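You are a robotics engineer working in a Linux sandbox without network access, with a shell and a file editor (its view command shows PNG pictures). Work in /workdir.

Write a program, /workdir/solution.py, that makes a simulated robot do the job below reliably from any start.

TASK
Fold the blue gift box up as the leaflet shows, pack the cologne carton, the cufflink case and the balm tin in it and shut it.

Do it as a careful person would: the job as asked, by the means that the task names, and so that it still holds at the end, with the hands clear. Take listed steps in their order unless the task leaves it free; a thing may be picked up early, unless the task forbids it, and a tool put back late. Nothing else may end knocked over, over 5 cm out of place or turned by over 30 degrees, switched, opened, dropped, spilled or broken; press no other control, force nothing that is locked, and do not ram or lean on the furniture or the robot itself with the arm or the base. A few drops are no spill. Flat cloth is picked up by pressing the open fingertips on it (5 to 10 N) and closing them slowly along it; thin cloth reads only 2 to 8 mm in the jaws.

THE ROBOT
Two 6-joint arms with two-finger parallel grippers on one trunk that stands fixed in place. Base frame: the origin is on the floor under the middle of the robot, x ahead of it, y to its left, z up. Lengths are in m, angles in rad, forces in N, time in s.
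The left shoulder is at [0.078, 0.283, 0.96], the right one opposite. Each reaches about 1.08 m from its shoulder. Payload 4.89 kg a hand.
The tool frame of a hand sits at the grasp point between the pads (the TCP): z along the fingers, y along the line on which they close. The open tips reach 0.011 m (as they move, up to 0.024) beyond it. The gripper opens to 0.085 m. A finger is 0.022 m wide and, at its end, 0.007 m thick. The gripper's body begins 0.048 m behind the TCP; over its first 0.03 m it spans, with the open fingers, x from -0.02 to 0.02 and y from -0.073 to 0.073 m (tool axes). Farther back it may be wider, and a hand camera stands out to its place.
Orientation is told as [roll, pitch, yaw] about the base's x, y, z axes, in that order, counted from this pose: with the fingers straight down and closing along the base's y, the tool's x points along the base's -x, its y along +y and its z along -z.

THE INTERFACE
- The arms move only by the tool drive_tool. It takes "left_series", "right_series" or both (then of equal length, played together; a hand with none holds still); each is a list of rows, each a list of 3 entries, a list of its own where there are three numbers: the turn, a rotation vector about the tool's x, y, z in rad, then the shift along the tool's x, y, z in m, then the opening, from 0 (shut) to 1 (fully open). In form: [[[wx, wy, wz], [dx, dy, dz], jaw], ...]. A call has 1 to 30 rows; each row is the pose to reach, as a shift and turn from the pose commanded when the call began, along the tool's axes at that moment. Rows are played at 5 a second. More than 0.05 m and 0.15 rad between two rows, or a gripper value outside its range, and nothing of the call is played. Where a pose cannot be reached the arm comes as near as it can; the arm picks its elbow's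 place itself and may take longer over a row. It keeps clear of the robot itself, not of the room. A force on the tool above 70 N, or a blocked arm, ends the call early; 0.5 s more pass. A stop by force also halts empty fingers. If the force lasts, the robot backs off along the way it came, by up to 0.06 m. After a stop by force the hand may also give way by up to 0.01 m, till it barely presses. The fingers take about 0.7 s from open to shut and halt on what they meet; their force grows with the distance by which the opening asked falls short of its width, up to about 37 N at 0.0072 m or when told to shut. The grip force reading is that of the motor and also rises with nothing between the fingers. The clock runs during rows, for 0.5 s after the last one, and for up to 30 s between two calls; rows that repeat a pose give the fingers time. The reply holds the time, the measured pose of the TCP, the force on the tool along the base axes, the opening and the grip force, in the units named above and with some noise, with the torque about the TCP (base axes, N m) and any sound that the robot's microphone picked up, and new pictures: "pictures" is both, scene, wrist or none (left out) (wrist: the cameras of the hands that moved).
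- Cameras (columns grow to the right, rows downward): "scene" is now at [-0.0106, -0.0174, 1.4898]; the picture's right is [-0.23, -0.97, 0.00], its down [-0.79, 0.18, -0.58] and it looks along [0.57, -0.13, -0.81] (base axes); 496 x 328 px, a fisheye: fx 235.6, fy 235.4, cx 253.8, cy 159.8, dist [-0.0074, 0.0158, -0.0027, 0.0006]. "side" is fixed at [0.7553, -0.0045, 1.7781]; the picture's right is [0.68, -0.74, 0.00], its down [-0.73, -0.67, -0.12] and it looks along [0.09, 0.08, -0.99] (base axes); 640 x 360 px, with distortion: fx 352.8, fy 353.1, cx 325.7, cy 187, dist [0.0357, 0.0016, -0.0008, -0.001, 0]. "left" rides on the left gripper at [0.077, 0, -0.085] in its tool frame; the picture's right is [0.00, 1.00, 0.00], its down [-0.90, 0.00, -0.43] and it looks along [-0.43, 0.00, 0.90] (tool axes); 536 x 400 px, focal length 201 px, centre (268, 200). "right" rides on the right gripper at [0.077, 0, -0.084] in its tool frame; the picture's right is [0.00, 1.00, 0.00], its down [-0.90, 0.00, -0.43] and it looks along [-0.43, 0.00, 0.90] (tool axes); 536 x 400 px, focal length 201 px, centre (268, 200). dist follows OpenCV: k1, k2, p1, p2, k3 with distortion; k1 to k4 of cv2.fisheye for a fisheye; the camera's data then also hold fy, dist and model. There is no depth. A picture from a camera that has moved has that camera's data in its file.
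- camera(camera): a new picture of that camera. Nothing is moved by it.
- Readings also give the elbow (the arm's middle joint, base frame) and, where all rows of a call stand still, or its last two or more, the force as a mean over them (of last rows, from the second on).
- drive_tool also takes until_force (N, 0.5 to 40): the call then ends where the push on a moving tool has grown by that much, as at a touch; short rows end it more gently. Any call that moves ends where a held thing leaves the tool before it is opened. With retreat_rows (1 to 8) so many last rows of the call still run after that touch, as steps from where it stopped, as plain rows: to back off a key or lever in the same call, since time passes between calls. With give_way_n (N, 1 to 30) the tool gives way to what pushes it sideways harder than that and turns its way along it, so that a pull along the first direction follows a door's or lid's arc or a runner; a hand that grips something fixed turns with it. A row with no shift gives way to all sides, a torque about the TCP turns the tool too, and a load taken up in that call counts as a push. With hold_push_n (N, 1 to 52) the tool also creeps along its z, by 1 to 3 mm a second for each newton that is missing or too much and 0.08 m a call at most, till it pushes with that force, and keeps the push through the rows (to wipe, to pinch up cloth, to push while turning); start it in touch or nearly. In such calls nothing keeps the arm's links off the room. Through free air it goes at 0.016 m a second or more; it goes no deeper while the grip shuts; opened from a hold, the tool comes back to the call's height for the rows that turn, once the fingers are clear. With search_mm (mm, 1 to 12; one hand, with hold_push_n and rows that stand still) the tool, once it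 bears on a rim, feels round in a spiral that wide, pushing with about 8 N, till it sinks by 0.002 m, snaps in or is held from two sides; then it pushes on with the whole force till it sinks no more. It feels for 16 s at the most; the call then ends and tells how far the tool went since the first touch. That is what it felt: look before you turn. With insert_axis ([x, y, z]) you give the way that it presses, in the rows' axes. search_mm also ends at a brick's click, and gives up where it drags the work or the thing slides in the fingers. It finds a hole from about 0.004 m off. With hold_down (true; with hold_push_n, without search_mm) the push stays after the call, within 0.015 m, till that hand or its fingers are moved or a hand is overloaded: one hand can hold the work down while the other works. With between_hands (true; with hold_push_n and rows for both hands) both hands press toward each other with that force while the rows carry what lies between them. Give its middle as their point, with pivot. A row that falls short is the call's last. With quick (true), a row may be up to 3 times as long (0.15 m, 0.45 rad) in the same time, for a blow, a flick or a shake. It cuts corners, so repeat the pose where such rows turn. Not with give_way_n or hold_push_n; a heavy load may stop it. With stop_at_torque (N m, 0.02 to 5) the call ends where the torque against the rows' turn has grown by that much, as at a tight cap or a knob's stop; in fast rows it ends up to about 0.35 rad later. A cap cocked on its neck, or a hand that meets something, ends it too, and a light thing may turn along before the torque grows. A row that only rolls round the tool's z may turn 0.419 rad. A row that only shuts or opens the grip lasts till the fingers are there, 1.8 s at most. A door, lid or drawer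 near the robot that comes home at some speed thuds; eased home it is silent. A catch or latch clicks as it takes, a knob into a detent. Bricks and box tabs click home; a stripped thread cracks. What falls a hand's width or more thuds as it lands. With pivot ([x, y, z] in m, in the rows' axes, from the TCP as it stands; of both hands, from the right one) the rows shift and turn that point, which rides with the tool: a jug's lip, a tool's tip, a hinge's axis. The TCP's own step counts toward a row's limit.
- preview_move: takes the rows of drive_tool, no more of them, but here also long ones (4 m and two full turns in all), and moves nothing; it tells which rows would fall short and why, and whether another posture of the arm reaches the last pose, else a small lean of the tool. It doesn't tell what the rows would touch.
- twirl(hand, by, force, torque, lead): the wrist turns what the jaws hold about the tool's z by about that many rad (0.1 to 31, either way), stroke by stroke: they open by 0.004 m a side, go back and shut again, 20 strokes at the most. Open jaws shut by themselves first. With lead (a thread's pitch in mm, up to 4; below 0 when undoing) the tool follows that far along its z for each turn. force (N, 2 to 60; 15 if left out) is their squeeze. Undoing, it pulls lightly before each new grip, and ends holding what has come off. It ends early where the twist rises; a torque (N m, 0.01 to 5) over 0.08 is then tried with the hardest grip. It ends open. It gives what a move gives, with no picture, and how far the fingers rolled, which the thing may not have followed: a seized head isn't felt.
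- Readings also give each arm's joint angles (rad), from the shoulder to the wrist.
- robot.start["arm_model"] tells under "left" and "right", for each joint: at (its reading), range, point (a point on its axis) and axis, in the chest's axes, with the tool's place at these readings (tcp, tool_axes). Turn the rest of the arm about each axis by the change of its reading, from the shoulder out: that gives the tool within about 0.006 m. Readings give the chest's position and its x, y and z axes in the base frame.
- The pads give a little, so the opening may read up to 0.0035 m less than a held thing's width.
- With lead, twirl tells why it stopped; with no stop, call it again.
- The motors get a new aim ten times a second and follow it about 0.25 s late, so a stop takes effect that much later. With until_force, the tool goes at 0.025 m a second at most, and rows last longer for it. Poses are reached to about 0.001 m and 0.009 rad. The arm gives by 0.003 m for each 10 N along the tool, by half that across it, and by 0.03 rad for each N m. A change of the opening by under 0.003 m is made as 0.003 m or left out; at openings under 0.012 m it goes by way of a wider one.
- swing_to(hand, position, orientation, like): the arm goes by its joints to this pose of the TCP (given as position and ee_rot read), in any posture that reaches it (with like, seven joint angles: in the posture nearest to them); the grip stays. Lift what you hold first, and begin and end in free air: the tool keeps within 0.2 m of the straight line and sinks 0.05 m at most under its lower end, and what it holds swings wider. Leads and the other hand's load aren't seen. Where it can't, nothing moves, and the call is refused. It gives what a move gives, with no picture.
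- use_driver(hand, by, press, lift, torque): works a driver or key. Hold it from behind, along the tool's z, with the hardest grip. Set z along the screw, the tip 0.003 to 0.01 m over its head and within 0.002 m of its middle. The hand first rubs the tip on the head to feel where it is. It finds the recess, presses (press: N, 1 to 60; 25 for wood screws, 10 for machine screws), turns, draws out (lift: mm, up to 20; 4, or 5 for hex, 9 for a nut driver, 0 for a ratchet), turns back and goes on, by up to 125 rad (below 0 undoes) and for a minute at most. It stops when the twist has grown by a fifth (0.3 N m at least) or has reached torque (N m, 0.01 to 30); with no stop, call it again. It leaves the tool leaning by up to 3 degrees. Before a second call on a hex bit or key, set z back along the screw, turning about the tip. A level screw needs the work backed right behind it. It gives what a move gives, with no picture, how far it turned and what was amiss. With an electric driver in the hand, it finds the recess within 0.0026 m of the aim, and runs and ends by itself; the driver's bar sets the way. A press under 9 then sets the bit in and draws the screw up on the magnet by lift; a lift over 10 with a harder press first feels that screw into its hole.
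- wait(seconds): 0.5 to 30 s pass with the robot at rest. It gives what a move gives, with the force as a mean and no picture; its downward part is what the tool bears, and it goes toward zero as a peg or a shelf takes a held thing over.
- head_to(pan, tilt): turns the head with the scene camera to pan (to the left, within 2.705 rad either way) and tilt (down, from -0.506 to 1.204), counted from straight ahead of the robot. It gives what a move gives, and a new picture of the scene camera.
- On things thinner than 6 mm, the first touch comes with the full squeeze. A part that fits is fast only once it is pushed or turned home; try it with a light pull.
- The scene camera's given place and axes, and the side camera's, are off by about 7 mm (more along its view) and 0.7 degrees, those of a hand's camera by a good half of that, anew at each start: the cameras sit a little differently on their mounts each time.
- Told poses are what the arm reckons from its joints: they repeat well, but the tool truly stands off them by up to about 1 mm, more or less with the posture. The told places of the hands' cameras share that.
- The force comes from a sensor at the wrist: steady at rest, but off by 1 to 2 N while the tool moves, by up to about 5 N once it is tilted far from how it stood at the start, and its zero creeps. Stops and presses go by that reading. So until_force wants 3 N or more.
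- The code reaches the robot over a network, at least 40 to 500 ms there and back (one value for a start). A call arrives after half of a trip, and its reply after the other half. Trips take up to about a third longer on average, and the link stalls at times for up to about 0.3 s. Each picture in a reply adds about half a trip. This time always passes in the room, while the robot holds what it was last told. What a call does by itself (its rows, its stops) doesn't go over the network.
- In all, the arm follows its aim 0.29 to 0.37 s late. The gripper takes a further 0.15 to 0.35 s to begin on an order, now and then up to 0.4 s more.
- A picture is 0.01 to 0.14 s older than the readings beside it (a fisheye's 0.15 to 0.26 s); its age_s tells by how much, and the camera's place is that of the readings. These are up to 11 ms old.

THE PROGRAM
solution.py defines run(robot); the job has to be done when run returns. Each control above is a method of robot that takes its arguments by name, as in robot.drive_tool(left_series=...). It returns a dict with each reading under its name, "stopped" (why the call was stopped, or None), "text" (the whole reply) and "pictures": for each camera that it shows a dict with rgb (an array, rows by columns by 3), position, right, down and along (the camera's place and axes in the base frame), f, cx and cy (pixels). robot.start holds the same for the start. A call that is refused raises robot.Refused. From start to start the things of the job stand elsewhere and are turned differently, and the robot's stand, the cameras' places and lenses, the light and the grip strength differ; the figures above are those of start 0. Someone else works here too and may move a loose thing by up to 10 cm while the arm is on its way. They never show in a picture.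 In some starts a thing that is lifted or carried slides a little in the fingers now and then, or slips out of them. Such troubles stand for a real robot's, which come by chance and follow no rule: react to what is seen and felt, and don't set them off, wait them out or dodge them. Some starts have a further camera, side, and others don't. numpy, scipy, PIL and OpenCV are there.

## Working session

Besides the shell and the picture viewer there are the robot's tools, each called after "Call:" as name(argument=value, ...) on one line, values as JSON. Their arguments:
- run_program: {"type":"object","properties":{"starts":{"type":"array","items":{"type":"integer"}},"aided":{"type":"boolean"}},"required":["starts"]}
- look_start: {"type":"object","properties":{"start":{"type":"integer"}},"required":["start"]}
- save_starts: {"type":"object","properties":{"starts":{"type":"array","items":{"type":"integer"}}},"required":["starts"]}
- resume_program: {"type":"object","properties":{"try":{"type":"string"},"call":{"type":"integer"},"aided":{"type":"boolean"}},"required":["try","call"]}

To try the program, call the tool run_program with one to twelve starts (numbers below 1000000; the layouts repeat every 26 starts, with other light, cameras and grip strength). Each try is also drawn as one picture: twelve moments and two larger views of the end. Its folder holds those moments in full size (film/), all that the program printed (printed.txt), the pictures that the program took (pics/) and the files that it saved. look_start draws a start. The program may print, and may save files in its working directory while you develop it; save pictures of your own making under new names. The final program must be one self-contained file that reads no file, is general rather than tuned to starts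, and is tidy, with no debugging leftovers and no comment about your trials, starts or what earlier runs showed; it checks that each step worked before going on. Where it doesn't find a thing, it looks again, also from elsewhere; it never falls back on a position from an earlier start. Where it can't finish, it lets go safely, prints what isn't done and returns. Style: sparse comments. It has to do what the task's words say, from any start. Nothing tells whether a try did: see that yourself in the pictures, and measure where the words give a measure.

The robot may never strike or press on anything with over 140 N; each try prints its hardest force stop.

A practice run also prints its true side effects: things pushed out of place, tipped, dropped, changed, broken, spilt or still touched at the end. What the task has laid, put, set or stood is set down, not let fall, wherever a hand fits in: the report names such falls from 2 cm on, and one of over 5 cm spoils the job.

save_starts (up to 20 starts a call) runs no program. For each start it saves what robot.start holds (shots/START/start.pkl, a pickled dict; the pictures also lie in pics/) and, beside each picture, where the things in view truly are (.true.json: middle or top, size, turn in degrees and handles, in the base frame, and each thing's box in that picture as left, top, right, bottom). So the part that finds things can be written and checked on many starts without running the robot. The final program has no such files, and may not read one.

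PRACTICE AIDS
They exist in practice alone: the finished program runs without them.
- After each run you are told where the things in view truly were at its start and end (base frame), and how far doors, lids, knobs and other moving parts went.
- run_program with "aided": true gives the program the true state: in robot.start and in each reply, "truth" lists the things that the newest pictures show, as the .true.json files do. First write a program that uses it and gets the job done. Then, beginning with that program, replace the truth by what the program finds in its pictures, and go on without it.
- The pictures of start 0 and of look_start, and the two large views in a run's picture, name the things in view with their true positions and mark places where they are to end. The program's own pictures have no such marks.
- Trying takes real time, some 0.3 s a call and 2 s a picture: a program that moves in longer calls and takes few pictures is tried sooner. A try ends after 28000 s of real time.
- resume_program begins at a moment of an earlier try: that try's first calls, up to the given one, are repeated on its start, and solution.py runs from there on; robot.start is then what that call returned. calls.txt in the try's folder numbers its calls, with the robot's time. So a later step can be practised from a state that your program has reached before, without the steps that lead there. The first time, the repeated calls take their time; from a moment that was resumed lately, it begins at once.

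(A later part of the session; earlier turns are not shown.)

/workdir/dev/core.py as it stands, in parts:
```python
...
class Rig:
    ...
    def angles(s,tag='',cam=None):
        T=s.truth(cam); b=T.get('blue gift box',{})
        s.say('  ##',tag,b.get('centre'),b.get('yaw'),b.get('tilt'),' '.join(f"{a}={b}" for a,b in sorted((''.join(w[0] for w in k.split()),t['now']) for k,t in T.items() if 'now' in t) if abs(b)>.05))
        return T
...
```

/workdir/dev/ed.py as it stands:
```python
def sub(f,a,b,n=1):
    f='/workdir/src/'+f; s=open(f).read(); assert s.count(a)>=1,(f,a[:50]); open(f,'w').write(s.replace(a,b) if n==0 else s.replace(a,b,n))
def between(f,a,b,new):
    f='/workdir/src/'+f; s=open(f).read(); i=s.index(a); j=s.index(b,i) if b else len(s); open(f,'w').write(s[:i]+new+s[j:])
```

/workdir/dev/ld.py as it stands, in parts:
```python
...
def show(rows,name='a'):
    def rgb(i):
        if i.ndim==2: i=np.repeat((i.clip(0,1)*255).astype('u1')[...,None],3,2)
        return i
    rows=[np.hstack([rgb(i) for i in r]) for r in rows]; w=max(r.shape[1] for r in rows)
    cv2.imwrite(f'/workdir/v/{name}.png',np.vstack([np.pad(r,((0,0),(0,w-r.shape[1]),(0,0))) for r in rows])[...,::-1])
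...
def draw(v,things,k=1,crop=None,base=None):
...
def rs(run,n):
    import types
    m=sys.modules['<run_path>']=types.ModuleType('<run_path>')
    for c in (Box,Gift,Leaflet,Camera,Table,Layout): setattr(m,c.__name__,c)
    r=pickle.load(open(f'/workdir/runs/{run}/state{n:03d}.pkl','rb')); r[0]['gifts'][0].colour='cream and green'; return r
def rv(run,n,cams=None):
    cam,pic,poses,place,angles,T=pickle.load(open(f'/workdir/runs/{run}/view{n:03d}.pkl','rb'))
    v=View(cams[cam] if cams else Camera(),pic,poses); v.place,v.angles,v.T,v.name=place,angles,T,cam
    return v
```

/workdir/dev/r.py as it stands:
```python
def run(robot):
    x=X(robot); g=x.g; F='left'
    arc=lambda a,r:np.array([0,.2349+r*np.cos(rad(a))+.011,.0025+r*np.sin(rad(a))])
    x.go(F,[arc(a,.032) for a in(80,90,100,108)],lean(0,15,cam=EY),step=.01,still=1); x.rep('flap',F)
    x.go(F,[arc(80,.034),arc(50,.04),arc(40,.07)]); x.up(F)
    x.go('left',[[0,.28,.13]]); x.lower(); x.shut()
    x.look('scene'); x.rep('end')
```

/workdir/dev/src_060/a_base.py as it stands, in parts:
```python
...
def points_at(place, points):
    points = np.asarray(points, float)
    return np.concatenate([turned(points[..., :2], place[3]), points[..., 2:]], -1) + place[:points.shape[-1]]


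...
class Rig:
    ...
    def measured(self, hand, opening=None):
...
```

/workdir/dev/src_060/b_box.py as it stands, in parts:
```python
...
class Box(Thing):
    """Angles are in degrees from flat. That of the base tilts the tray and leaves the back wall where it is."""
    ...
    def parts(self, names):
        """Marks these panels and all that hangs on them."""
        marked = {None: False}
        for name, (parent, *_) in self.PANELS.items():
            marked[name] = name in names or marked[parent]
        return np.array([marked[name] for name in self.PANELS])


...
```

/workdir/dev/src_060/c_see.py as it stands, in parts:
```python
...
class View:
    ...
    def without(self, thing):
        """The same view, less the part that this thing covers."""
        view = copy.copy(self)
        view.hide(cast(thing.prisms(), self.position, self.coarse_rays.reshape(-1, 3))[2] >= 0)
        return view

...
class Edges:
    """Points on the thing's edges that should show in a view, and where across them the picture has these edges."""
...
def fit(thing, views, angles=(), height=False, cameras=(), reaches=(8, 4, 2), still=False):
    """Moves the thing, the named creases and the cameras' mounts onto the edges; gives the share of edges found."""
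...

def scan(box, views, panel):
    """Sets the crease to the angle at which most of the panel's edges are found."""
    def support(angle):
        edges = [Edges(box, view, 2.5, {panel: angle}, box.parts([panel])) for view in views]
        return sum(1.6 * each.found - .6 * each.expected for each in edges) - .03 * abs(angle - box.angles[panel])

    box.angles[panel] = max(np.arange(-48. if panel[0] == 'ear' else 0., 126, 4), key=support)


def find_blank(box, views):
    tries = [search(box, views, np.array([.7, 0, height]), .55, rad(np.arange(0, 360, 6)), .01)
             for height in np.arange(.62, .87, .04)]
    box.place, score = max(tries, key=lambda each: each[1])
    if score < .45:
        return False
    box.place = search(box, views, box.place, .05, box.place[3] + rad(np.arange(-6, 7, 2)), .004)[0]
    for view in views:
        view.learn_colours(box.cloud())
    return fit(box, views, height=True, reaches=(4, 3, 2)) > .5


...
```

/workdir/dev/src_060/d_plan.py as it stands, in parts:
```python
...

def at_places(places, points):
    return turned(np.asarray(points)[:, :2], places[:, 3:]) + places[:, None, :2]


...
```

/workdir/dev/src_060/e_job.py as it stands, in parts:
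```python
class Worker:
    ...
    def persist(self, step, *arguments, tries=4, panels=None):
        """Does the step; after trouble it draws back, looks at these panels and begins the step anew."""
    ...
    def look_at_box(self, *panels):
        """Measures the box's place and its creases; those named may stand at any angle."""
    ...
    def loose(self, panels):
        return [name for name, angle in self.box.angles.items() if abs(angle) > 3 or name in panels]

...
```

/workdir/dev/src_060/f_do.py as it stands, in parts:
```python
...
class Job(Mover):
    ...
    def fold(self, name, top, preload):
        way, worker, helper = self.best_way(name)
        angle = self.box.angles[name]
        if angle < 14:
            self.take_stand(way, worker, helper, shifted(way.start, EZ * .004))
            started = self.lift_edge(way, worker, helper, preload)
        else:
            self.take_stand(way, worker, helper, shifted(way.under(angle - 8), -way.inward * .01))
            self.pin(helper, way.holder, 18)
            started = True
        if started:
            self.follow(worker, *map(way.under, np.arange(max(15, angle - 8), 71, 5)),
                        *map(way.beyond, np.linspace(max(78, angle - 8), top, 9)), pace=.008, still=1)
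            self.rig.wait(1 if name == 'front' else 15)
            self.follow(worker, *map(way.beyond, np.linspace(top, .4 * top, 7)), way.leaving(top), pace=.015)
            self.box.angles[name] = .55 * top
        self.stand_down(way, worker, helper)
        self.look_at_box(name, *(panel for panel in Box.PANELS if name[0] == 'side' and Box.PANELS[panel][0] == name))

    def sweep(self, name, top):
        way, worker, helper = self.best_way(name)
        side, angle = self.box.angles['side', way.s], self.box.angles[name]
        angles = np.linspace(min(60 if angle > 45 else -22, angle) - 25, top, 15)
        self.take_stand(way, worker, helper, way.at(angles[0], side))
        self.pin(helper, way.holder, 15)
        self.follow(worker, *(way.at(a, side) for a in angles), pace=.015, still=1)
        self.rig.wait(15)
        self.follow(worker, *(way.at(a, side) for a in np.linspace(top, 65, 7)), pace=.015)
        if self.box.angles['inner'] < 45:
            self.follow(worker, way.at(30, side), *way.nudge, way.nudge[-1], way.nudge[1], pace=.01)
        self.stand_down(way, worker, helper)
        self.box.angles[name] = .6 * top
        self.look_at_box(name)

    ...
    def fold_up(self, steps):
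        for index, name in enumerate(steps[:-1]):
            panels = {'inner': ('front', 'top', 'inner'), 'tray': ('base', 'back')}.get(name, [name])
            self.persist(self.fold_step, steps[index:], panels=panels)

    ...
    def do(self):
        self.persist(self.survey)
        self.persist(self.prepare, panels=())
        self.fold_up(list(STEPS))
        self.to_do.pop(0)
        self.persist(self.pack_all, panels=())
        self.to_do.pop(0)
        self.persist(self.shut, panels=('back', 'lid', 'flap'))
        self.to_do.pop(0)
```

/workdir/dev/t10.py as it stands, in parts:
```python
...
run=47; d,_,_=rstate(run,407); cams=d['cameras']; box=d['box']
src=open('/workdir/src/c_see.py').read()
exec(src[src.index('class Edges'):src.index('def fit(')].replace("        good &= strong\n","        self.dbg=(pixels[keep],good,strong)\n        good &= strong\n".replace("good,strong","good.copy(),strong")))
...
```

```bash
cd /workdir && rm -rf dev/src_060 && cp -r src dev/src_060 && rm -f dev/src_060/r.py && dev/odd 60 | cut -c1-220
```

```text
== 060_start52 end 603 1521s real 1893 cpu 63
  TROUBLE 274 ('a crease will not stay folded',) 
   !! 343 ['heard: click, click']
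ca-col ca-cuf slide_box slide_box ca-bal side-1 side1 ear-1-1 ear1-1 ear1-1 ear1-1 ear1-1 ear1-1 ear1-1 front lock_front ear-11 ear11 base wing-1 wing1 flap1 lower_tray ca-col ca-bal ca-cuf shut 
== 060_start53 end 490 1193s real 1505 cpu 45
   !! 226 ['heard: click, click']
slide_box ca-col ca-bal dr-bal side-1 side1 ear-1-1 ear1-1 front lock_front ear-11 ear11 base wing-1 wing1 flap1 lower_tray ca-col ca-bal ca-cuf shut 
== 060_start62 end 523 1395s real 1695 cpu 58
   !! 255 ['heard: click, click']
ca-bal slide_box slide_box slide_box ca-col side-1 side1 ear-1-1 ear1-1 front lock_front ear-11 ear11 base wing-1 wing1 flap1 lower_tray ca-col ca-bal ca-cuf shut 
== 060_start66 end 514 1404s real 1742 cpu 49
   !! 248 ['heard: click, click']
ca-cuf slide_box ca-col ca-bal side-1 side1 ear-1-1 ear1-1 front lock_front ear-11 ear11 base wing-1 wing1 flap1 lower_tray ca-col ca-bal ca-cuf shut 
== 060_start67 end 513 1308s real 1623 cpu 49
   !! 228 ['heard: click, click']
ca-col slide_box ca-bal side-1 side1 ear-1-1 ear1-1 front lock_front ear-11 ear11 base wing-1 wing1 flap1 lower_tray ca-col ca-bal ca-cuf ca-cuf shut 
== 060_start69 end 484 1166s real 1481 cpu 44
   !! 216 ['heard: click, click']
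slide_box ca-col ca-bal side-1 side1 ear-1-1 ear1-1 front lock_front ear-11 ear11 base wing-1 wing1 flap1 lower_tray ca-col ca-bal ca-cuf shut 
== 060_start70 end 548 1469s real 1799 cpu 50
   !! 269 ['heard: click, click']
ca-cuf slide_box ca-bal side-1 side1 ear-1-1 ear1-1 front front front lock_front ear-11 ear11 base wing-1 wing1 flap1 lower_tray ca-col ca-col ca-bal ca-cuf shut 
== 060_start72 end 551 1352s real 1649 cpu 53
   !! 267 ['heard: click, click']
ca-cuf slide_box slide_box ca-col ca-bal side-1 side1 ear-1-1 ear1-1 front lock_front ear-11 ear11 base wing-1 wing1 flap1 lower_tray ca-col ca-bal ca-bal ca-cuf shut 
== 060_start73 end 516 1241s real 1624 cpu 49
   !! 218 ['heard: click, click']
slide_box slide_box ca-bal side-1 side1 ear-1-1 ear1-1 front lock_front ear-11 ear11 base wing-1 wing1 flap1 lower_tray ca-col ca-col ca-col ca-col ca-bal ca-cuf shut 
== 060_start75 end 436 1204s real 1468 cpu 36
   !! 173 ['heard: click, click']
side-1 side1 ear-1-1 ear1-1 front lock_front ear-11 ear11 base wing-1 wing1 flap1 lower_tray ca-col ca-bal ca-cuf shut 
== 060_start76 end 451 1125s real 1417 cpu 41
   !! 187 ['heard: click, click']
slide_box side-1 side1 ear-1-1 ear1-1 front lock_front ear-11 ear11 base wing-1 wing1 flap1 lower_tray ca-col ca-bal ca-cuf shut 
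== 060_start77 end 522 1416s real 1768 cpu 54
   !! 261 ['heard: click, click']
ca-cuf slide_box slide_box ca-col dr-col side-1 side1 ear-1-1 ear1-1 front lock_front ear-11 ear11 base wing-1 wing1 flap1 lower_tray ca-col ca-bal ca-cuf shut 
```

View /workdir/runs/060_start62/film.png

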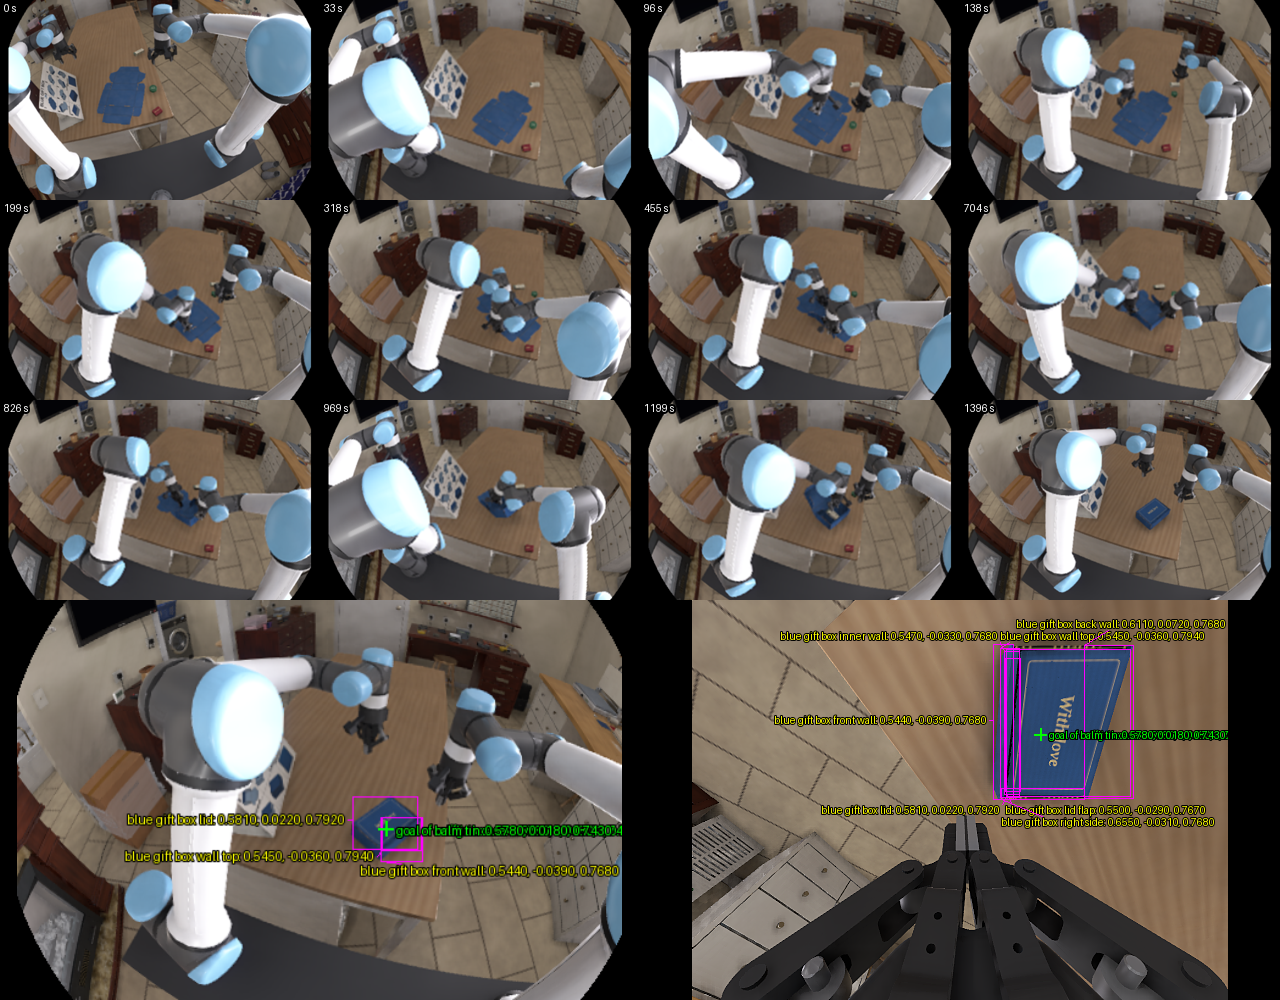

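```bash
cd /workdir && dev/lg 60_start52 200 | awk '$1>=185 && $1<=300 || /TROUBLE/' ; echo; dev/lg 60_start70 200 | awk '$1>=175 && $1<=260'; echo; dev/lg 60_start73 170 | awk '$1>=375' | cut -c1-90
```

```text
  188 look_at_box 0.695 -0.002 355 err(-1.2 -0.2 -1.3) s-=89 e--=96/96 e-+=-34 s+=110/92 e+-=-2/-30 e++=-1/-30 q0.87
188 448s sweep (('ear', 1, -1), 160)
  205 look_at_box 0.695 -0.001 355 err(-1.3 -0.3 -0.7) s-=88 e--=96/96 e-+=-34 s+=110/90 e+-=-2/96 e++=-1/-30 q0.87
205 500s sweep (('ear', 1, -1), 160)
  222 look_at_box 0.696 -0.000 355 err(-0.6 0.0 -0.8) s-=89 e--=96/96 e-+=-34 s+=110/92 e+-=-1/95 e++=-1/-30 q0.87
222 551s sweep (('ear', 1, -1), 160)
  240 look_at_box 0.697 0.000 355 err(-0.7 -0.2 -0.8) s-=89 e--=96/96 e-+=-34 s+=110/92 e+-=-1/95 e++=-1/-30 q0.87
240 604s sweep (('ear', 1, -1), 160)
  257 look_at_box 0.697 0.000 355 err(-0.2 -0.5 -0.7) s-=88 e--=96/96 e-+=-34 s+=110/92 e+-=-1/95 e++=-1/-30 q0.87
257 656s sweep (('ear', 1, -1), 160)
  274 look_at_box 0.699 0.001 355 err(-1.8 -0.7 -0.7) s-=88 e--=96/96 e-+=-34 s+=111/92 e+-=-1/95 e++=-1/-30 q0.87
  TROUBLE 274 ('a crease will not stay folded',) [('persist', 1180), ('fold_step', 1825), ('crease', 1715)]
  276 look_at_box 0.699 0.001 355 err(-1.8 -0.7 -0.7) s-=88 e--=96/96 e-+=-34 s+=111/92 e+-=-1/95 e++=-1/-30 q0.87
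276 707s sweep (('ear', 1, -1), 160)
  293 look_at_box 0.699 0.001 355 err(-1.0 -0.8 -0.6) s-=89 e--=96/96 e-+=-34 s+=110/91 e+-=85/96 e++=-1/-30 q0.85
293 761s fold ('front', 90, 'right')

  197 look_at_box 0.600 0.068 27 err(0.2 -0.0 -0.7) s-=90 e--=96/96 e-+=-29 s+=90/91 e+-=94/93 e++=-25/-25 q0.95
197 530s fold ('front', 90, 'right')
  220 look_at_box 0.600 0.068 27 err(0.9 -0.2 -0.6) s-=89 e--=96/96 e-+=-29 s+=90/91 e+-=94/93 e++=-25/-25 q0.95
220 579s fold ('front', 90, 'right')
  252 look_at_box 0.601 0.069 27 err(0.4 0.0 -0.6) fr=48/42 to=0/12 s-=89 e--=96/96 e-+=-30 s+=91/91 e+-=93/93 e++=-25/-25 q0.94
252 654s lock_front 

== /workdir/runs/060_start73
  376 look_at_box 0.530 -0.130 364 err(0.0 -1.3 0.5) ba=46 fr=89/90 to=101/89 in=87/90 fl=
376 931s lower_tray 
  386 look_at_box 0.530 -0.129 365 err(0.5 -0.9 -0.5) fr=89/90 to=101/88 in=87/91 ba=44/44
386 956s pack cologne carton
  388 look_at col [ 930 -154  740   30] err(0.5 -0.0 0 t0)
388 961s park cologne carton
388 961s carry cologne carton right 30>30
  401 carry None
  403 look_at col [751 -63 740  30] err(-0.1 -0.8 0 t0)
403 989s carry cologne carton left 30>95
  406 carry None
  410 look_at_box 0.531 -0.129 365 err(0.3 -1.0 -0.5) fr=89/90 to=101/88 in=87/91 ba=44/44
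  412 look_at col [677 -12 740  30] err(0.6 -1.0 -0 t0)
412 1010s carry cologne carton left 30>95
  424 carry None
  428 look_at_box 0.526 -0.129 364 err(0.6 -1.4 -0.6) fr=89/90 to=101/88 in=87/91 ba=44/44
  430 look_at col [ 532 -129  743   95] err(-1.4 -0.7 0 t0)
430 1051s carry cologne carton left -85>-86
  446 carry None
  450 look_at_box 0.527 -0.129 364 err(0.3 -1.2 -0.6) fr=89/90 to=101/88 in=87/91 ba=44/44
  452 look_at col [ 527 -126  743   94] err(-0.6 -0.6 -0 t0)
452 1098s pack balm tin
  454 look_at bal [884 -53 740   1] err(-0.2 -1.2 0 t0)
454 1102s carry balm tin right 1>4
  468 carry None
  471 look_at_box 0.527 -0.129 364 err(0.3 -1.2 -0.6) fr=89/90 to=101/88 in=87/91 ba=44/44
  473 look_at bal [ 476 -128  743    1] err(0.8 -0.9 0 t0)
473 1136s pack cufflink case
  475 look_at cuf [ 836 -175  740  175] err(-0.0 -0.8 -0 t0)
475 1140s carry cufflink case right -5>4
  489 carry None
  492 look_at_box 0.527 -0.129 364 err(0.2 -1.2 -0.6) fr=89/90 to=102/88 in=86/91 ba=44/44
  494 look_at cuf [ 575 -123  743    4] err(-1.0 -0.4 -1 t0)
494 1174s pack cologne carton
  496 look_at col [ 527 -127  743   94] err(-0.6 -0.4 -0 t0)
496 1177s pack balm tin
  498 look_at bal [ 477 -129  743   -8] err(-0.1 0.4 0 t0)
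498 1179s shut 
  516 look_at_box 0.527 -0.130 364 err(-0.3 -0.9 0.4) fr=90/90 to=102/88 in=85/91 ba=87/88
end 516 1241s real 1624 cpu 49
```

```bash
cd /workdir && ls runs/060_start52 | grep -E "view1[5-9]|view20|state1" | tr '\n' ' '; cat > /tmp/d8.py <<'E'
exec(open('/workdir/dev/ld.py').read())
d,poses,_=rs('060_start52',188); box=d['box']; box.paint=Box().paint
V=[rv('060_start52',n,d['cameras']) for n in (187,188)]
print(box.angles)
A=[draw(v,[box],2,(points_at(box.place,[.07,0,.02]),130)) for v in V]
def sup(panel,ang,parts):
    e=[Edges(box,v,2.5,ang,box.parts([parts])) for v in V]
    return sum(1.6*x.found-.6*x.expected for x in e), sum(x.expected for x in e)
for ear in (0,-15,-30):
    print(ear,[(a,*np.round(sup(0,{('side',1):a,('ear',1,-1):ear,('ear',1,1):ear},('side',1))).astype(int).tolist()) for a in range(76,126,4)])
box.angles.update({('side',1):92,('ear',1,-1):-30,('ear',1,1):-30})
B=[draw(v,[box],2,(points_at(box.place,[.07,0,.02]),130)) for v in V]
show([A,B])
E
python3 /tmp/d8.py
```

```text
state112.pkl state142.pkl state171.pkl state188.pkl view170.pkl view171.pkl view187.pkl view188.pkl view204.pkl view205.pkl {'base': 0.0, 'front': 0.0, 'top': 0.0, 'inner': 0.0, 'back': 0.0, 'lid': 0.0, 'flap': 0.0, ('side', -1): np.float64(88.54450811012765), ('wing', -1): 0.0, ('ear', -1, -1): np.float64(96.21143384316011), ('ear', -1, 1): np.float64(-33.963779454104646), ('side', 1): np.float64(110.07902782146188), ('wing', 1): 0.0, ('ear', 1, -1): np.float64(-1.5001878270144577), ('ear', 1, 1): np.float64(-1.4369291752374942)}
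0 [(76, -59, 139), (80, -53, 137), (84, 10, 127), (88, 20, 127), (92, 14, 129), (96, 10, 128), (100, -8, 126), (104, -9, 124), (108, 10, 125), (112, 26, 130), (116, -111, 246), (120, -114, 292), (124, -125, 286)]
-15 [(76, -43, 173), (80, -32, 176), (84, 28, 172), (88, 34, 165), (92, 26, 164), (96, 18, 157), (100, -17, 119), (104, -41, 138), (108, -74, 156), (112, -73, 161), (116, -93, 211), (120, -149, 294), (124, -142, 303)]
-30 [(76, -12, 172), (80, 8, 170), (84, 68, 167), (88, 91, 137), (92, 119, 127), (96, 121, 148), (100, 32, 186), (104, -24, 192), (108, -43, 178), (112, -71, 191), (116, -109, 205), (120, -137, 247), (124, -144, 286)]
```

View /workdir/v/a.png

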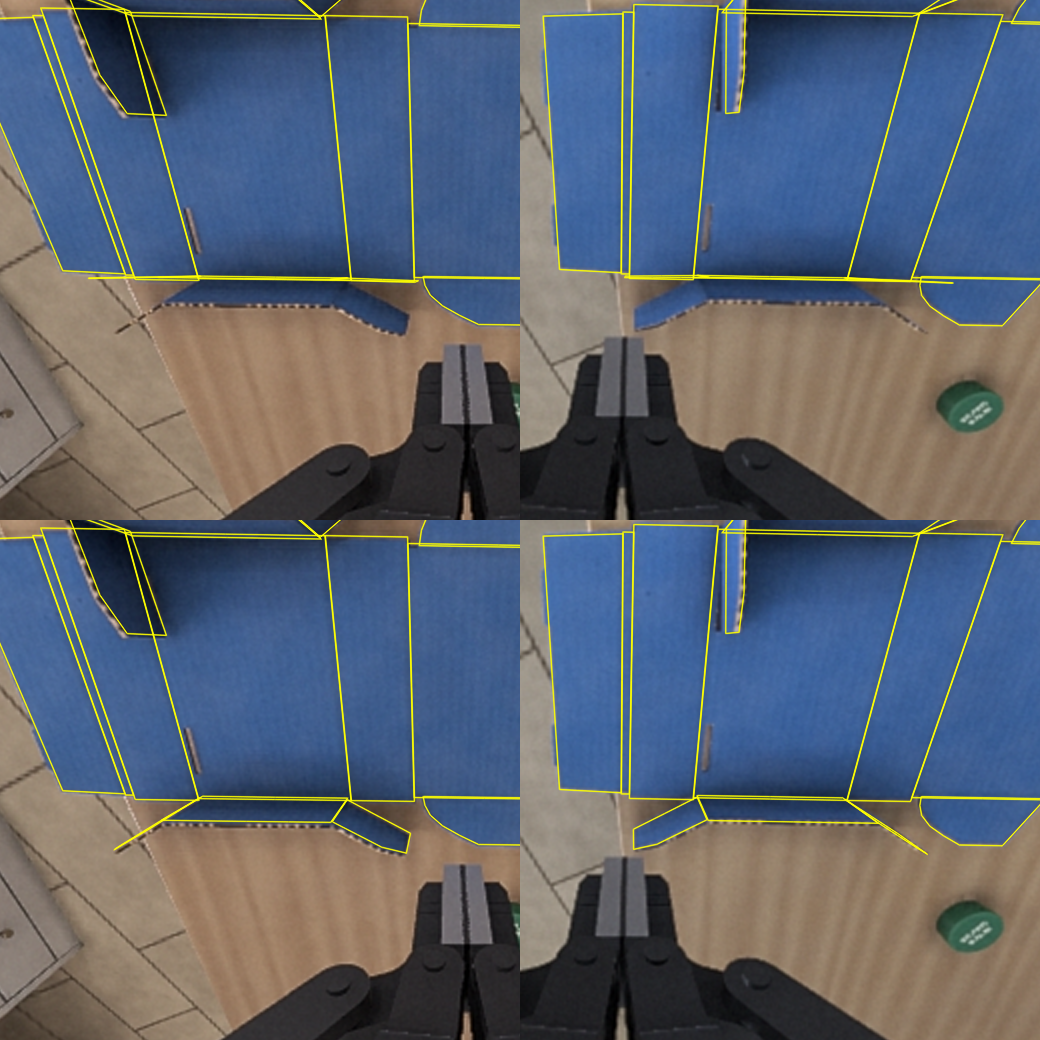

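```bash
cd /workdir && python3 - <<'E'
exec(open('dev/ed.py').read())
between('c_see.py',"def scan(box, views, panel):","def find_blank",'''def scan(box, views, panel):
    """Sets the crease to the angle at which most of the panel's edges are found."""
    def support(angles):
        edges = [Edges(box, view, 2.5, angles, box.parts([panel])) for view in views]
        return sum(1.6 * each.found - .6 * each.expected for each in edges) - .03 * abs(angles[panel] - box.angles[panel])

    options = [{panel: angle} for angle in np.arange(-48. if panel[0] == 'ear' else 0., 126, 4)]
    if panel[0] == 'side':
        # Folding a side wall splays its ears.
        splayed = {('ear', panel[1], end): -28. for end in (-1, 1) if box.angles['ear', panel[1], end] < 10}
        options += [{**angles, **splayed} for angles in options]
    box.angles.update(max(options, key=support))


''')
sub('d_plan.py','''def at_places(places, points):''','''def creases_of(step):
    """The creases that a step turns, in the order in which they are best measured."""
    if step[0] == 'side':
        return step, ('ear', step[1], -1), ('ear', step[1], 1)
    if step[0] == 'ear':
        return step, ('side', step[1]), step
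    return {'inner': ('front', 'top', 'inner'), 'tray': ('base', 'back'), 'lid': ('back', 'lid', 'flap')}.get(step, [step])


def at_places(places, points):''')
sub('f_do.py',"self.look_at_box(name, *(panel for panel in Box.PANELS if name[0] == 'side' and Box.PANELS[panel][0] == name))","self.look_at_box(*creases_of(name))")
sub('f_do.py',"""        self.box.angles[name] = .6 * top
        self.look_at_box(name)""","""        self.box.angles[name] = .6 * top
        self.look_at_box(*creases_of(name))""")
sub('f_do.py',"""            panels = {'inner': ('front', 'top', 'inner'), 'tray': ('base', 'back')}.get(name, [name])
            self.persist(self.fold_step, steps[index:], panels=panels)""","""            self.persist(self.fold_step, steps[index:], panels=creases_of(name))""")
sub('f_do.py',"self.persist(self.shut, panels=('back', 'lid', 'flap'))","self.persist(self.shut, panels=creases_of('lid'))")
sub('e_job.py',"return [name for name, angle in self.box.angles.items() if abs(angle) > 3 or name in panels]","return [name for name, angle in self.box.angles.items() if abs(angle) > 3 or name in panels]")
E
cat > dev/t_scan.py <<'E'
exec(open('/workdir/dev/ld.py').read())
import re
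TN={('side',-1):'left side',('side',1):'right side',('ear',-1,-1):'left front ear',('ear',1,-1):'right front ear',('ear',-1,1):'left back ear',('ear',1,1):'right back ear',('wing',-1):'left lid wing',('wing',1):'right lid wing','front':'front wall','base':'back wall','flap':'lid flap'}
for run in sys.argv[1:]:
    r=run.split('/')[-1]; log=open(run+'/log.txt').read(); worst=[]
    for m in re.finditer(r'^(\d+) \d+s (fold|sweep) (.*)\n(?:   .*\n)*  (\d+) look_at_box',log,re.M):
        name,top=eval(m[3])[:2]
        if name[0] not in ('side','ear'): continue
        d,_,_=rs(r,int(m[1])); box=d['box']; box.paint=Box().paint; n=int(m[4])
        V=[rv(r,k,d['cameras']).without(d['leaflet']) for k in (n-1,n)]
        box.angles=V[0].angles; box.place=V[0].place; panels=creases_of(name)
        fit(box,V,reaches=(10,4))
        for p in panels: scan(box,V,p)
        q=fit(box,V,[k for k,a in box.angles.items() if abs(a)>3 or k in panels],reaches=(5,3,2))
        for p in set(panels):
            t=V[1].T.get(TN[p])
            if t and t['n']>=n-1 and abs(t['now']-box.angles[p])>4: worst.append((n,p,round(box.angles[p]),round(t['now']),round(q,2)))
    print(r,worst,flush=True)
E
export OMP_NUM_THREADS=1 OPENBLAS_NUM_THREADS=1; (timeout 570 python3 dev/t_scan.py runs/060_* > /tmp/f1 2>&1 & timeout 570 python3 dev/t_scan.py runs/05[89]_* > /tmp/f2 2>&1; wait); cat /tmp/f1 /tmp/f2 | cut -c1-250
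```

```text
060_start52 []
060_start53 []
060_start62 []
060_start66 []
060_start67 [(142, ('ear', 1, 1), -38, -34, np.float64(0.88))]
060_start69 []
060_start70 []
060_start72 []
060_start73 []
060_start75 []
060_start76 []
060_start77 []
058_start16 []
058_start19 []
058_start2 []
058_start22 []
058_start4 []
058_start7 []
059_start29 []
059_start31 [(81, ('ear', -1, -1), 12, -19, np.float64(0.95))]
059_start32 []
059_start34 []
059_start35 []
059_start36 []
059_start37 []
059_start39 []
```

```bash
cd /workdir && dev/raw 60_start70 197 218; dev/lg 60_start67 150 | awk '$1>=450' | cut -c1-100;  dev/lg 60_start72 150 | awk '$1>=455 && $1<515' | cut -c1-100; dev/lg 60_start70 150 | awk '$1>=425 && $1<485' | cut -c1-100
```

```text
198 d l [-0.4 25.2 60.8] [1.2 2.5 -2.3] w0.0/30 [38.5 -120.3 210.5] [-0.9 0.1 0.5] w0.0/31
199 d l [-0.4 25.3 15.2] [1.3 2.1 -2.2] w0.0/31 [38.5 -120.1 210.5] [-0.7 0.1 0.4] w0.0/31
200 d r [-0.5 25.2 15.4] [0.9 2.5 -1.6] w0.0/31 [-0.8 -195.2 60.5] [-1.2 0.4 0.6] w0.0/32
201 d r [-0.4 25.3 15.3] [0.9 2.4 -1.9] w0.0/31 [-0.3 -195. 4.5] [-0.5 -0.4 0.3] w0.0/32
202 d r [-0.5 25.3 15.4] [1.3 2.4 -2.] w0.0/31 [-0.3 -194.9 4.9] [-0.9 0.1 0.5] w16.1/0
203 d r [-0.5 25.3 15.4] [1.7 2.4 -1.6] w0.0/31 [0.1 -194.9 1.3] [-0.8 0. 2.2] w16.1/0
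204 d r [-0.5 25.3 15.4] [1. 2.6 -1.7] w0.0/30 [-0. -194.9 1.3] [0.1 -0.2 4.4] w16.1/0
205 d r [-0.5 25.3 15.4] [1.3 2.5 -2.] w0.0/31 [-0. -194.9 1.3] [0.3 -0.1 4.6] w16.1/1
206 d l [-0.7 25.2 4.3] [-1.4 3.5 11.9] w0.0/31 [-0.1 -194.9 1.3] [0.8 -0.3 4.2] w16.1/1
207 d l [-0.6 25.3 4.4] [-2.6 3.9 25.1] w0.0/31 [-1.4 -195.1 0.4] [-1.1 -1.8 2.4] w16.1/0
208 d r [-0.5 25.2 4.4] [-2.8 4.4 25.4] w0.0/31 [-1.1 -195. 0.6] [-2. -13.3 2.] w15.7/0
209 d r [-0.6 25.2 4.4] [-2.4 3.7 24.9] w0.0/31 [-0.9 -189.7 2.3] [-0.2 0.8 -0.2] w16.1/0
210 d r [-0.5 25.1 4.4] [-2.9 4.1 25.1] w0.0/31 [-1.1 -186.1 25.7] [-0.1 0.6 -0.2] w16.1/0
211 d r [-0.5 25.1 4.4] [-2.4 3.4 25.1] w0.0/31 [-1.5 -176.7 46.] [-0.7 0.4 0.1] w16.1/0
212 d r [-0.3 25.1 4.4] [-2.3 4.4 25.3] w0.0/31 [-1. -195. 46.8] [-0.8 0.3 0.1] w0.0/31
213 d l [-0.3 25.1 4.3] [-1.7 3.1 12.4] w0.0/31 [-0.9 -194.9 46.4] [-0.8 0.5 0.1] w0.0/32
214 d r [-0.3 25.1 4.3] [-1.3 2.5 12.5] w0.0/30 [-1. -194.8 2.4] [-0.7 0.1 0.7] w0.0/31
215 d r [-0.3 25.1 4.3] [-1.2 3.2 12.6] w0.0/31 [-1.6 -194.7 100.8] [-0.4 0. 0.1] w0.0/31
216 d l [0.1 25.4 27.4] [1.2 2. -2.3] w0.0/31 [-1.1 -194.6 100.3] [-0.3 0. 0.3] w0.0/31
217 d r [0.1 25.2 27.4] [1.1 1.9 -2.2] w0.0/30 [39. -120.4 210.1] [-0.5 0. -0.4] w0.0/31
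218 d l [39.4 150.1 210.7] [-0.1 -0.5 -0.2] w0.0/30 [38.7 -120.1 210.3] [-1.4 0.1 0.] w0.0/32
== /workdir/runs/060_start67
  462 carry None
  466 look_at_box 0.592 -0.056 332 err(1.4 1.3 -0.2) fr=89/90 to=105/87 in=83/92 ba=43/42 fl=58/58 s
  468 look_at cuf [629 -77 742 154] err(4.5 1.7 -2 t0)
468 1188s carry cufflink case left -26>-28
  485 carry None
  489 look_at_box 0.592 -0.057 332 err(1.1 1.2 -0.2) fr=89/90 to=104/87 in=85/92 ba=42/42 fl=59/58 s
  491 look_at cuf [632 -76 742 149] err(2.2 1.8 3 t0)
491 1236s pack cologne carton
  493 look_at col [593 -54 742  62] err(1.5 2.9 0 t0)
493 1239s pack balm tin
  495 look_at bal [550 -35 742  -3] err(3.1 3.0 0 t0)
495 1242s shut 
  513 look_at_box 0.591 -0.059 332 err(1.8 1.5 0.2) fr=91/90 to=103/87 in=85/92 ba=88/88 li=92/94 fl
end 513 1308s real 1623 cpu 49
  460 carry None
  464 look_at_box 0.677 0.097 342 err(0.9 -0.7 0.2) fr=89/90 to=85/92 in=103/87 ba=44/44 fl=56/57 s-
  466 look_at col [679  99 743  72] err(-0.5 0.3 0 t0)
466 1161s pack balm tin
  468 look_at bal [994 223 740  -4] err(-0.2 0.3 0 t0)
468 1165s park balm tin
468 1165s carry balm tin left -34>-34
  483 carry None
  485 look_at bal [934 224 740  -3] err(0.5 -0.6 0 t0)
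485 1196s carry balm tin left -3>-18
  499 carry None
  502 look_at_box 0.677 0.097 342 err(0.8 -0.7 0.2) fr=89/90 to=84/92 in=105/87 ba=44/44 fl=56/57 s-
  504 look_at bal [629 116 743  -2] err(1.5 0.3 0 t0)
504 1230s pack cufflink case
  506 look_at cuf [603 412 740  64] err(1.8 -0.6 1 t0)
506 1234s carry cufflink case left -26>-18
  428 look_at_box 0.603 0.071 27 err(1.2 -1.0 0.2) ba=46 fr=89/90 to=103/94 in=85/86 fl=55/57 s-=92/
428 1154s lower_tray 
  438 look_at_box 0.604 0.070 27 err(0.6 0.3 -0.1) fr=89/90 to=103/92 in=85/87 ba=44/44 fl=57/57 s-=
438 1180s pack cologne carton
  440 look_at col [900  69 739 116] err(0.7 0.2 -0 t0)
440 1187s park cologne carton
440 1187s carry cologne carton left -64>-64
  455 carry None
  457 look_at col [870  69 739 116] err(-0.1 0.3 -0 t0)
457 1224s carry cologne carton left -64>-63
  473 carry None
  477 look_at_box 0.604 0.070 27 err(0.9 -0.8 -0.1) fr=89/90 to=103/92 in=85/87 ba=44/44 fl=57/57 s-
  479 look_at col [602  74 742 117] err(1.0 -0.8 -0 t0)
479 1279s pack balm tin
  481 look_at bal [925 195 739   0] err(-0.7 -0.5 0 t0)
481 1284s carry balm tin left 0>27
```

```bash
cd /workdir && cat src/fin && src/fin && wc solution.py && awk 'length>120{print FILENAME": "FNR": "length": "$0}' solution.py; python3 -m pyflakes solution.py 2>&1 | head; python3 - <<'E'
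import ast,re,collections
src=open('/workdir/solution.py').read(); t=ast.parse(src)
defs=[n.name for n in ast.walk(t) if isinstance(n,(ast.FunctionDef,ast.ClassDef))]
used=collections.Counter([n.id for n in ast.walk(t) if isinstance(n,ast.Name) and isinstance(n.ctx,ast.Load)]+[n.attr for n in ast.walk(t) if isinstance(n,ast.Attribute) and isinstance(n.ctx,ast.Load)])
print('unused defs',[d for d in defs if not used[d] and not d.startswith('__')])
st={n.attr for n in ast.walk(t) if isinstance(n,ast.Attribute) and isinstance(n.ctx,ast.Store)}|{n.id for n in ast.walk(t) if isinstance(n,ast.Name) and isinstance(n.ctx,ast.Store)}
print('unused stores',[s for s in st if not used[s]])
for f in ast.walk(t):
    if isinstance(f,ast.FunctionDef):
        names={n.id for n in ast.walk(f) if isinstance(n,ast.Name) and isinstance(n.ctx,ast.Load)}
        a=[x.arg for x in f.args.args if x.arg not in names and x.arg!='self']
        loc=[n.id for n in ast.walk(f) if isinstance(n,ast.Name) and isinstance(n.ctx,ast.Store) and n.id not in names and n.id!='_']
        if a or loc: print(f.name,a,loc)
E
grep -n "\.wood\b" solution.py; grep -n "cloud(" solution.py | grep -v "cloud()" ; grep -n "#" solution.py
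```

```text
#!/bin/sh
cd /workdir/src; cat a_base.py b_box.py c_see.py d_plan.py e_job.py f_do.py g_run.py > ../solution.py; python3 -m py_compile ../solution.py
 1873 10732 93296 solution.py
solution.py: 621: 121:         shift = shifts[peak] + .5 * np.clip((after - before) / np.maximum(4 * top - 2 * before - 2 * after, 1e-6), -1, 1)
solution.py: 670: 122:         return sum(1.6 * each.found - .6 * each.expected for each in edges) - .03 * abs(angles[panel] - box.angles[panel])
solution.py: 791: 123:     def __init__(self, worker, holder, hinge, inward, length, push, top, enough, heading=0, aside=0., lean=0, hover=HOVER):
solution.py: 950: 123:     return {'inner': ('front', 'top', 'inner'), 'tray': ('base', 'back'), 'lid': ('back', 'lid', 'flap')}.get(step, [step])
solution.py: 1028: 121:         for bow in [np.zeros(2), *(turned([size, 0], way) for size in (.03, .06, .1) for way in rad(range(0, 360, 45)))]:
solution.py: 1330: 125:                     box.place = search(box, views, box.place, half, box.place[3] + rad(np.arange(-turns, turns, 4)), .006)[0]
solution.py: 1559: 126:             fine = (arm.slack > .005) & (arm.gap_to_things(self.rig.obstacles) > .015) & (self.table.depth(tips).min(1) > .01)
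solution.py: 1667: 122:             rig.must(worker, *(shifted(anchor, way.length * (inward * (cos(first) - cos(a)) + EZ * (sin(a) - sin(first))))
python3.13: No module named pyflakes
unused defs ['run']
unused stores ['_', 'LID_Y']
search [] ['score', 'score']
looks ['which'] []
shape ['angles'] []
461:        self.wood = np.array([.22, .28])
522:            self.camera.wood = np.array([np.median(r - g) + .56, np.median(g - b) + .6])
529:            warm, yellow = r - g - self.camera.wood[0], g - b - self.camera.wood[1]
716:        self.wood = best * cell ** 2
335:    def cloud(self, place=None, angles=None, spacing=.012):
969:        points = [self.box.cloud(np.zeros(4), spacing=.005)[:, :2]]
52:# A place is [x, y, z, yaw]: a level frame, such as that of the box.
53:# A pose is [fingertip x, y, z, lean toward x, lean toward y, heading, opening].
54:# At heading 0 the hand's camera is on the -x side and the jaws close along y.
116:    # x, y, z in the tool frame, radius, share of the opening added to y, share of the fingers' reach added to z
124:    # The robot lets its hands come close, but holds the links of its arms apart.
674:        # Folding a side wall splays its ears.
733:# The ways of doing each step, in the box's frame: y runs from the front wall to the lid.
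1615:    # For each gift: its spot in the box and the headings at which the jaws have room there.
```

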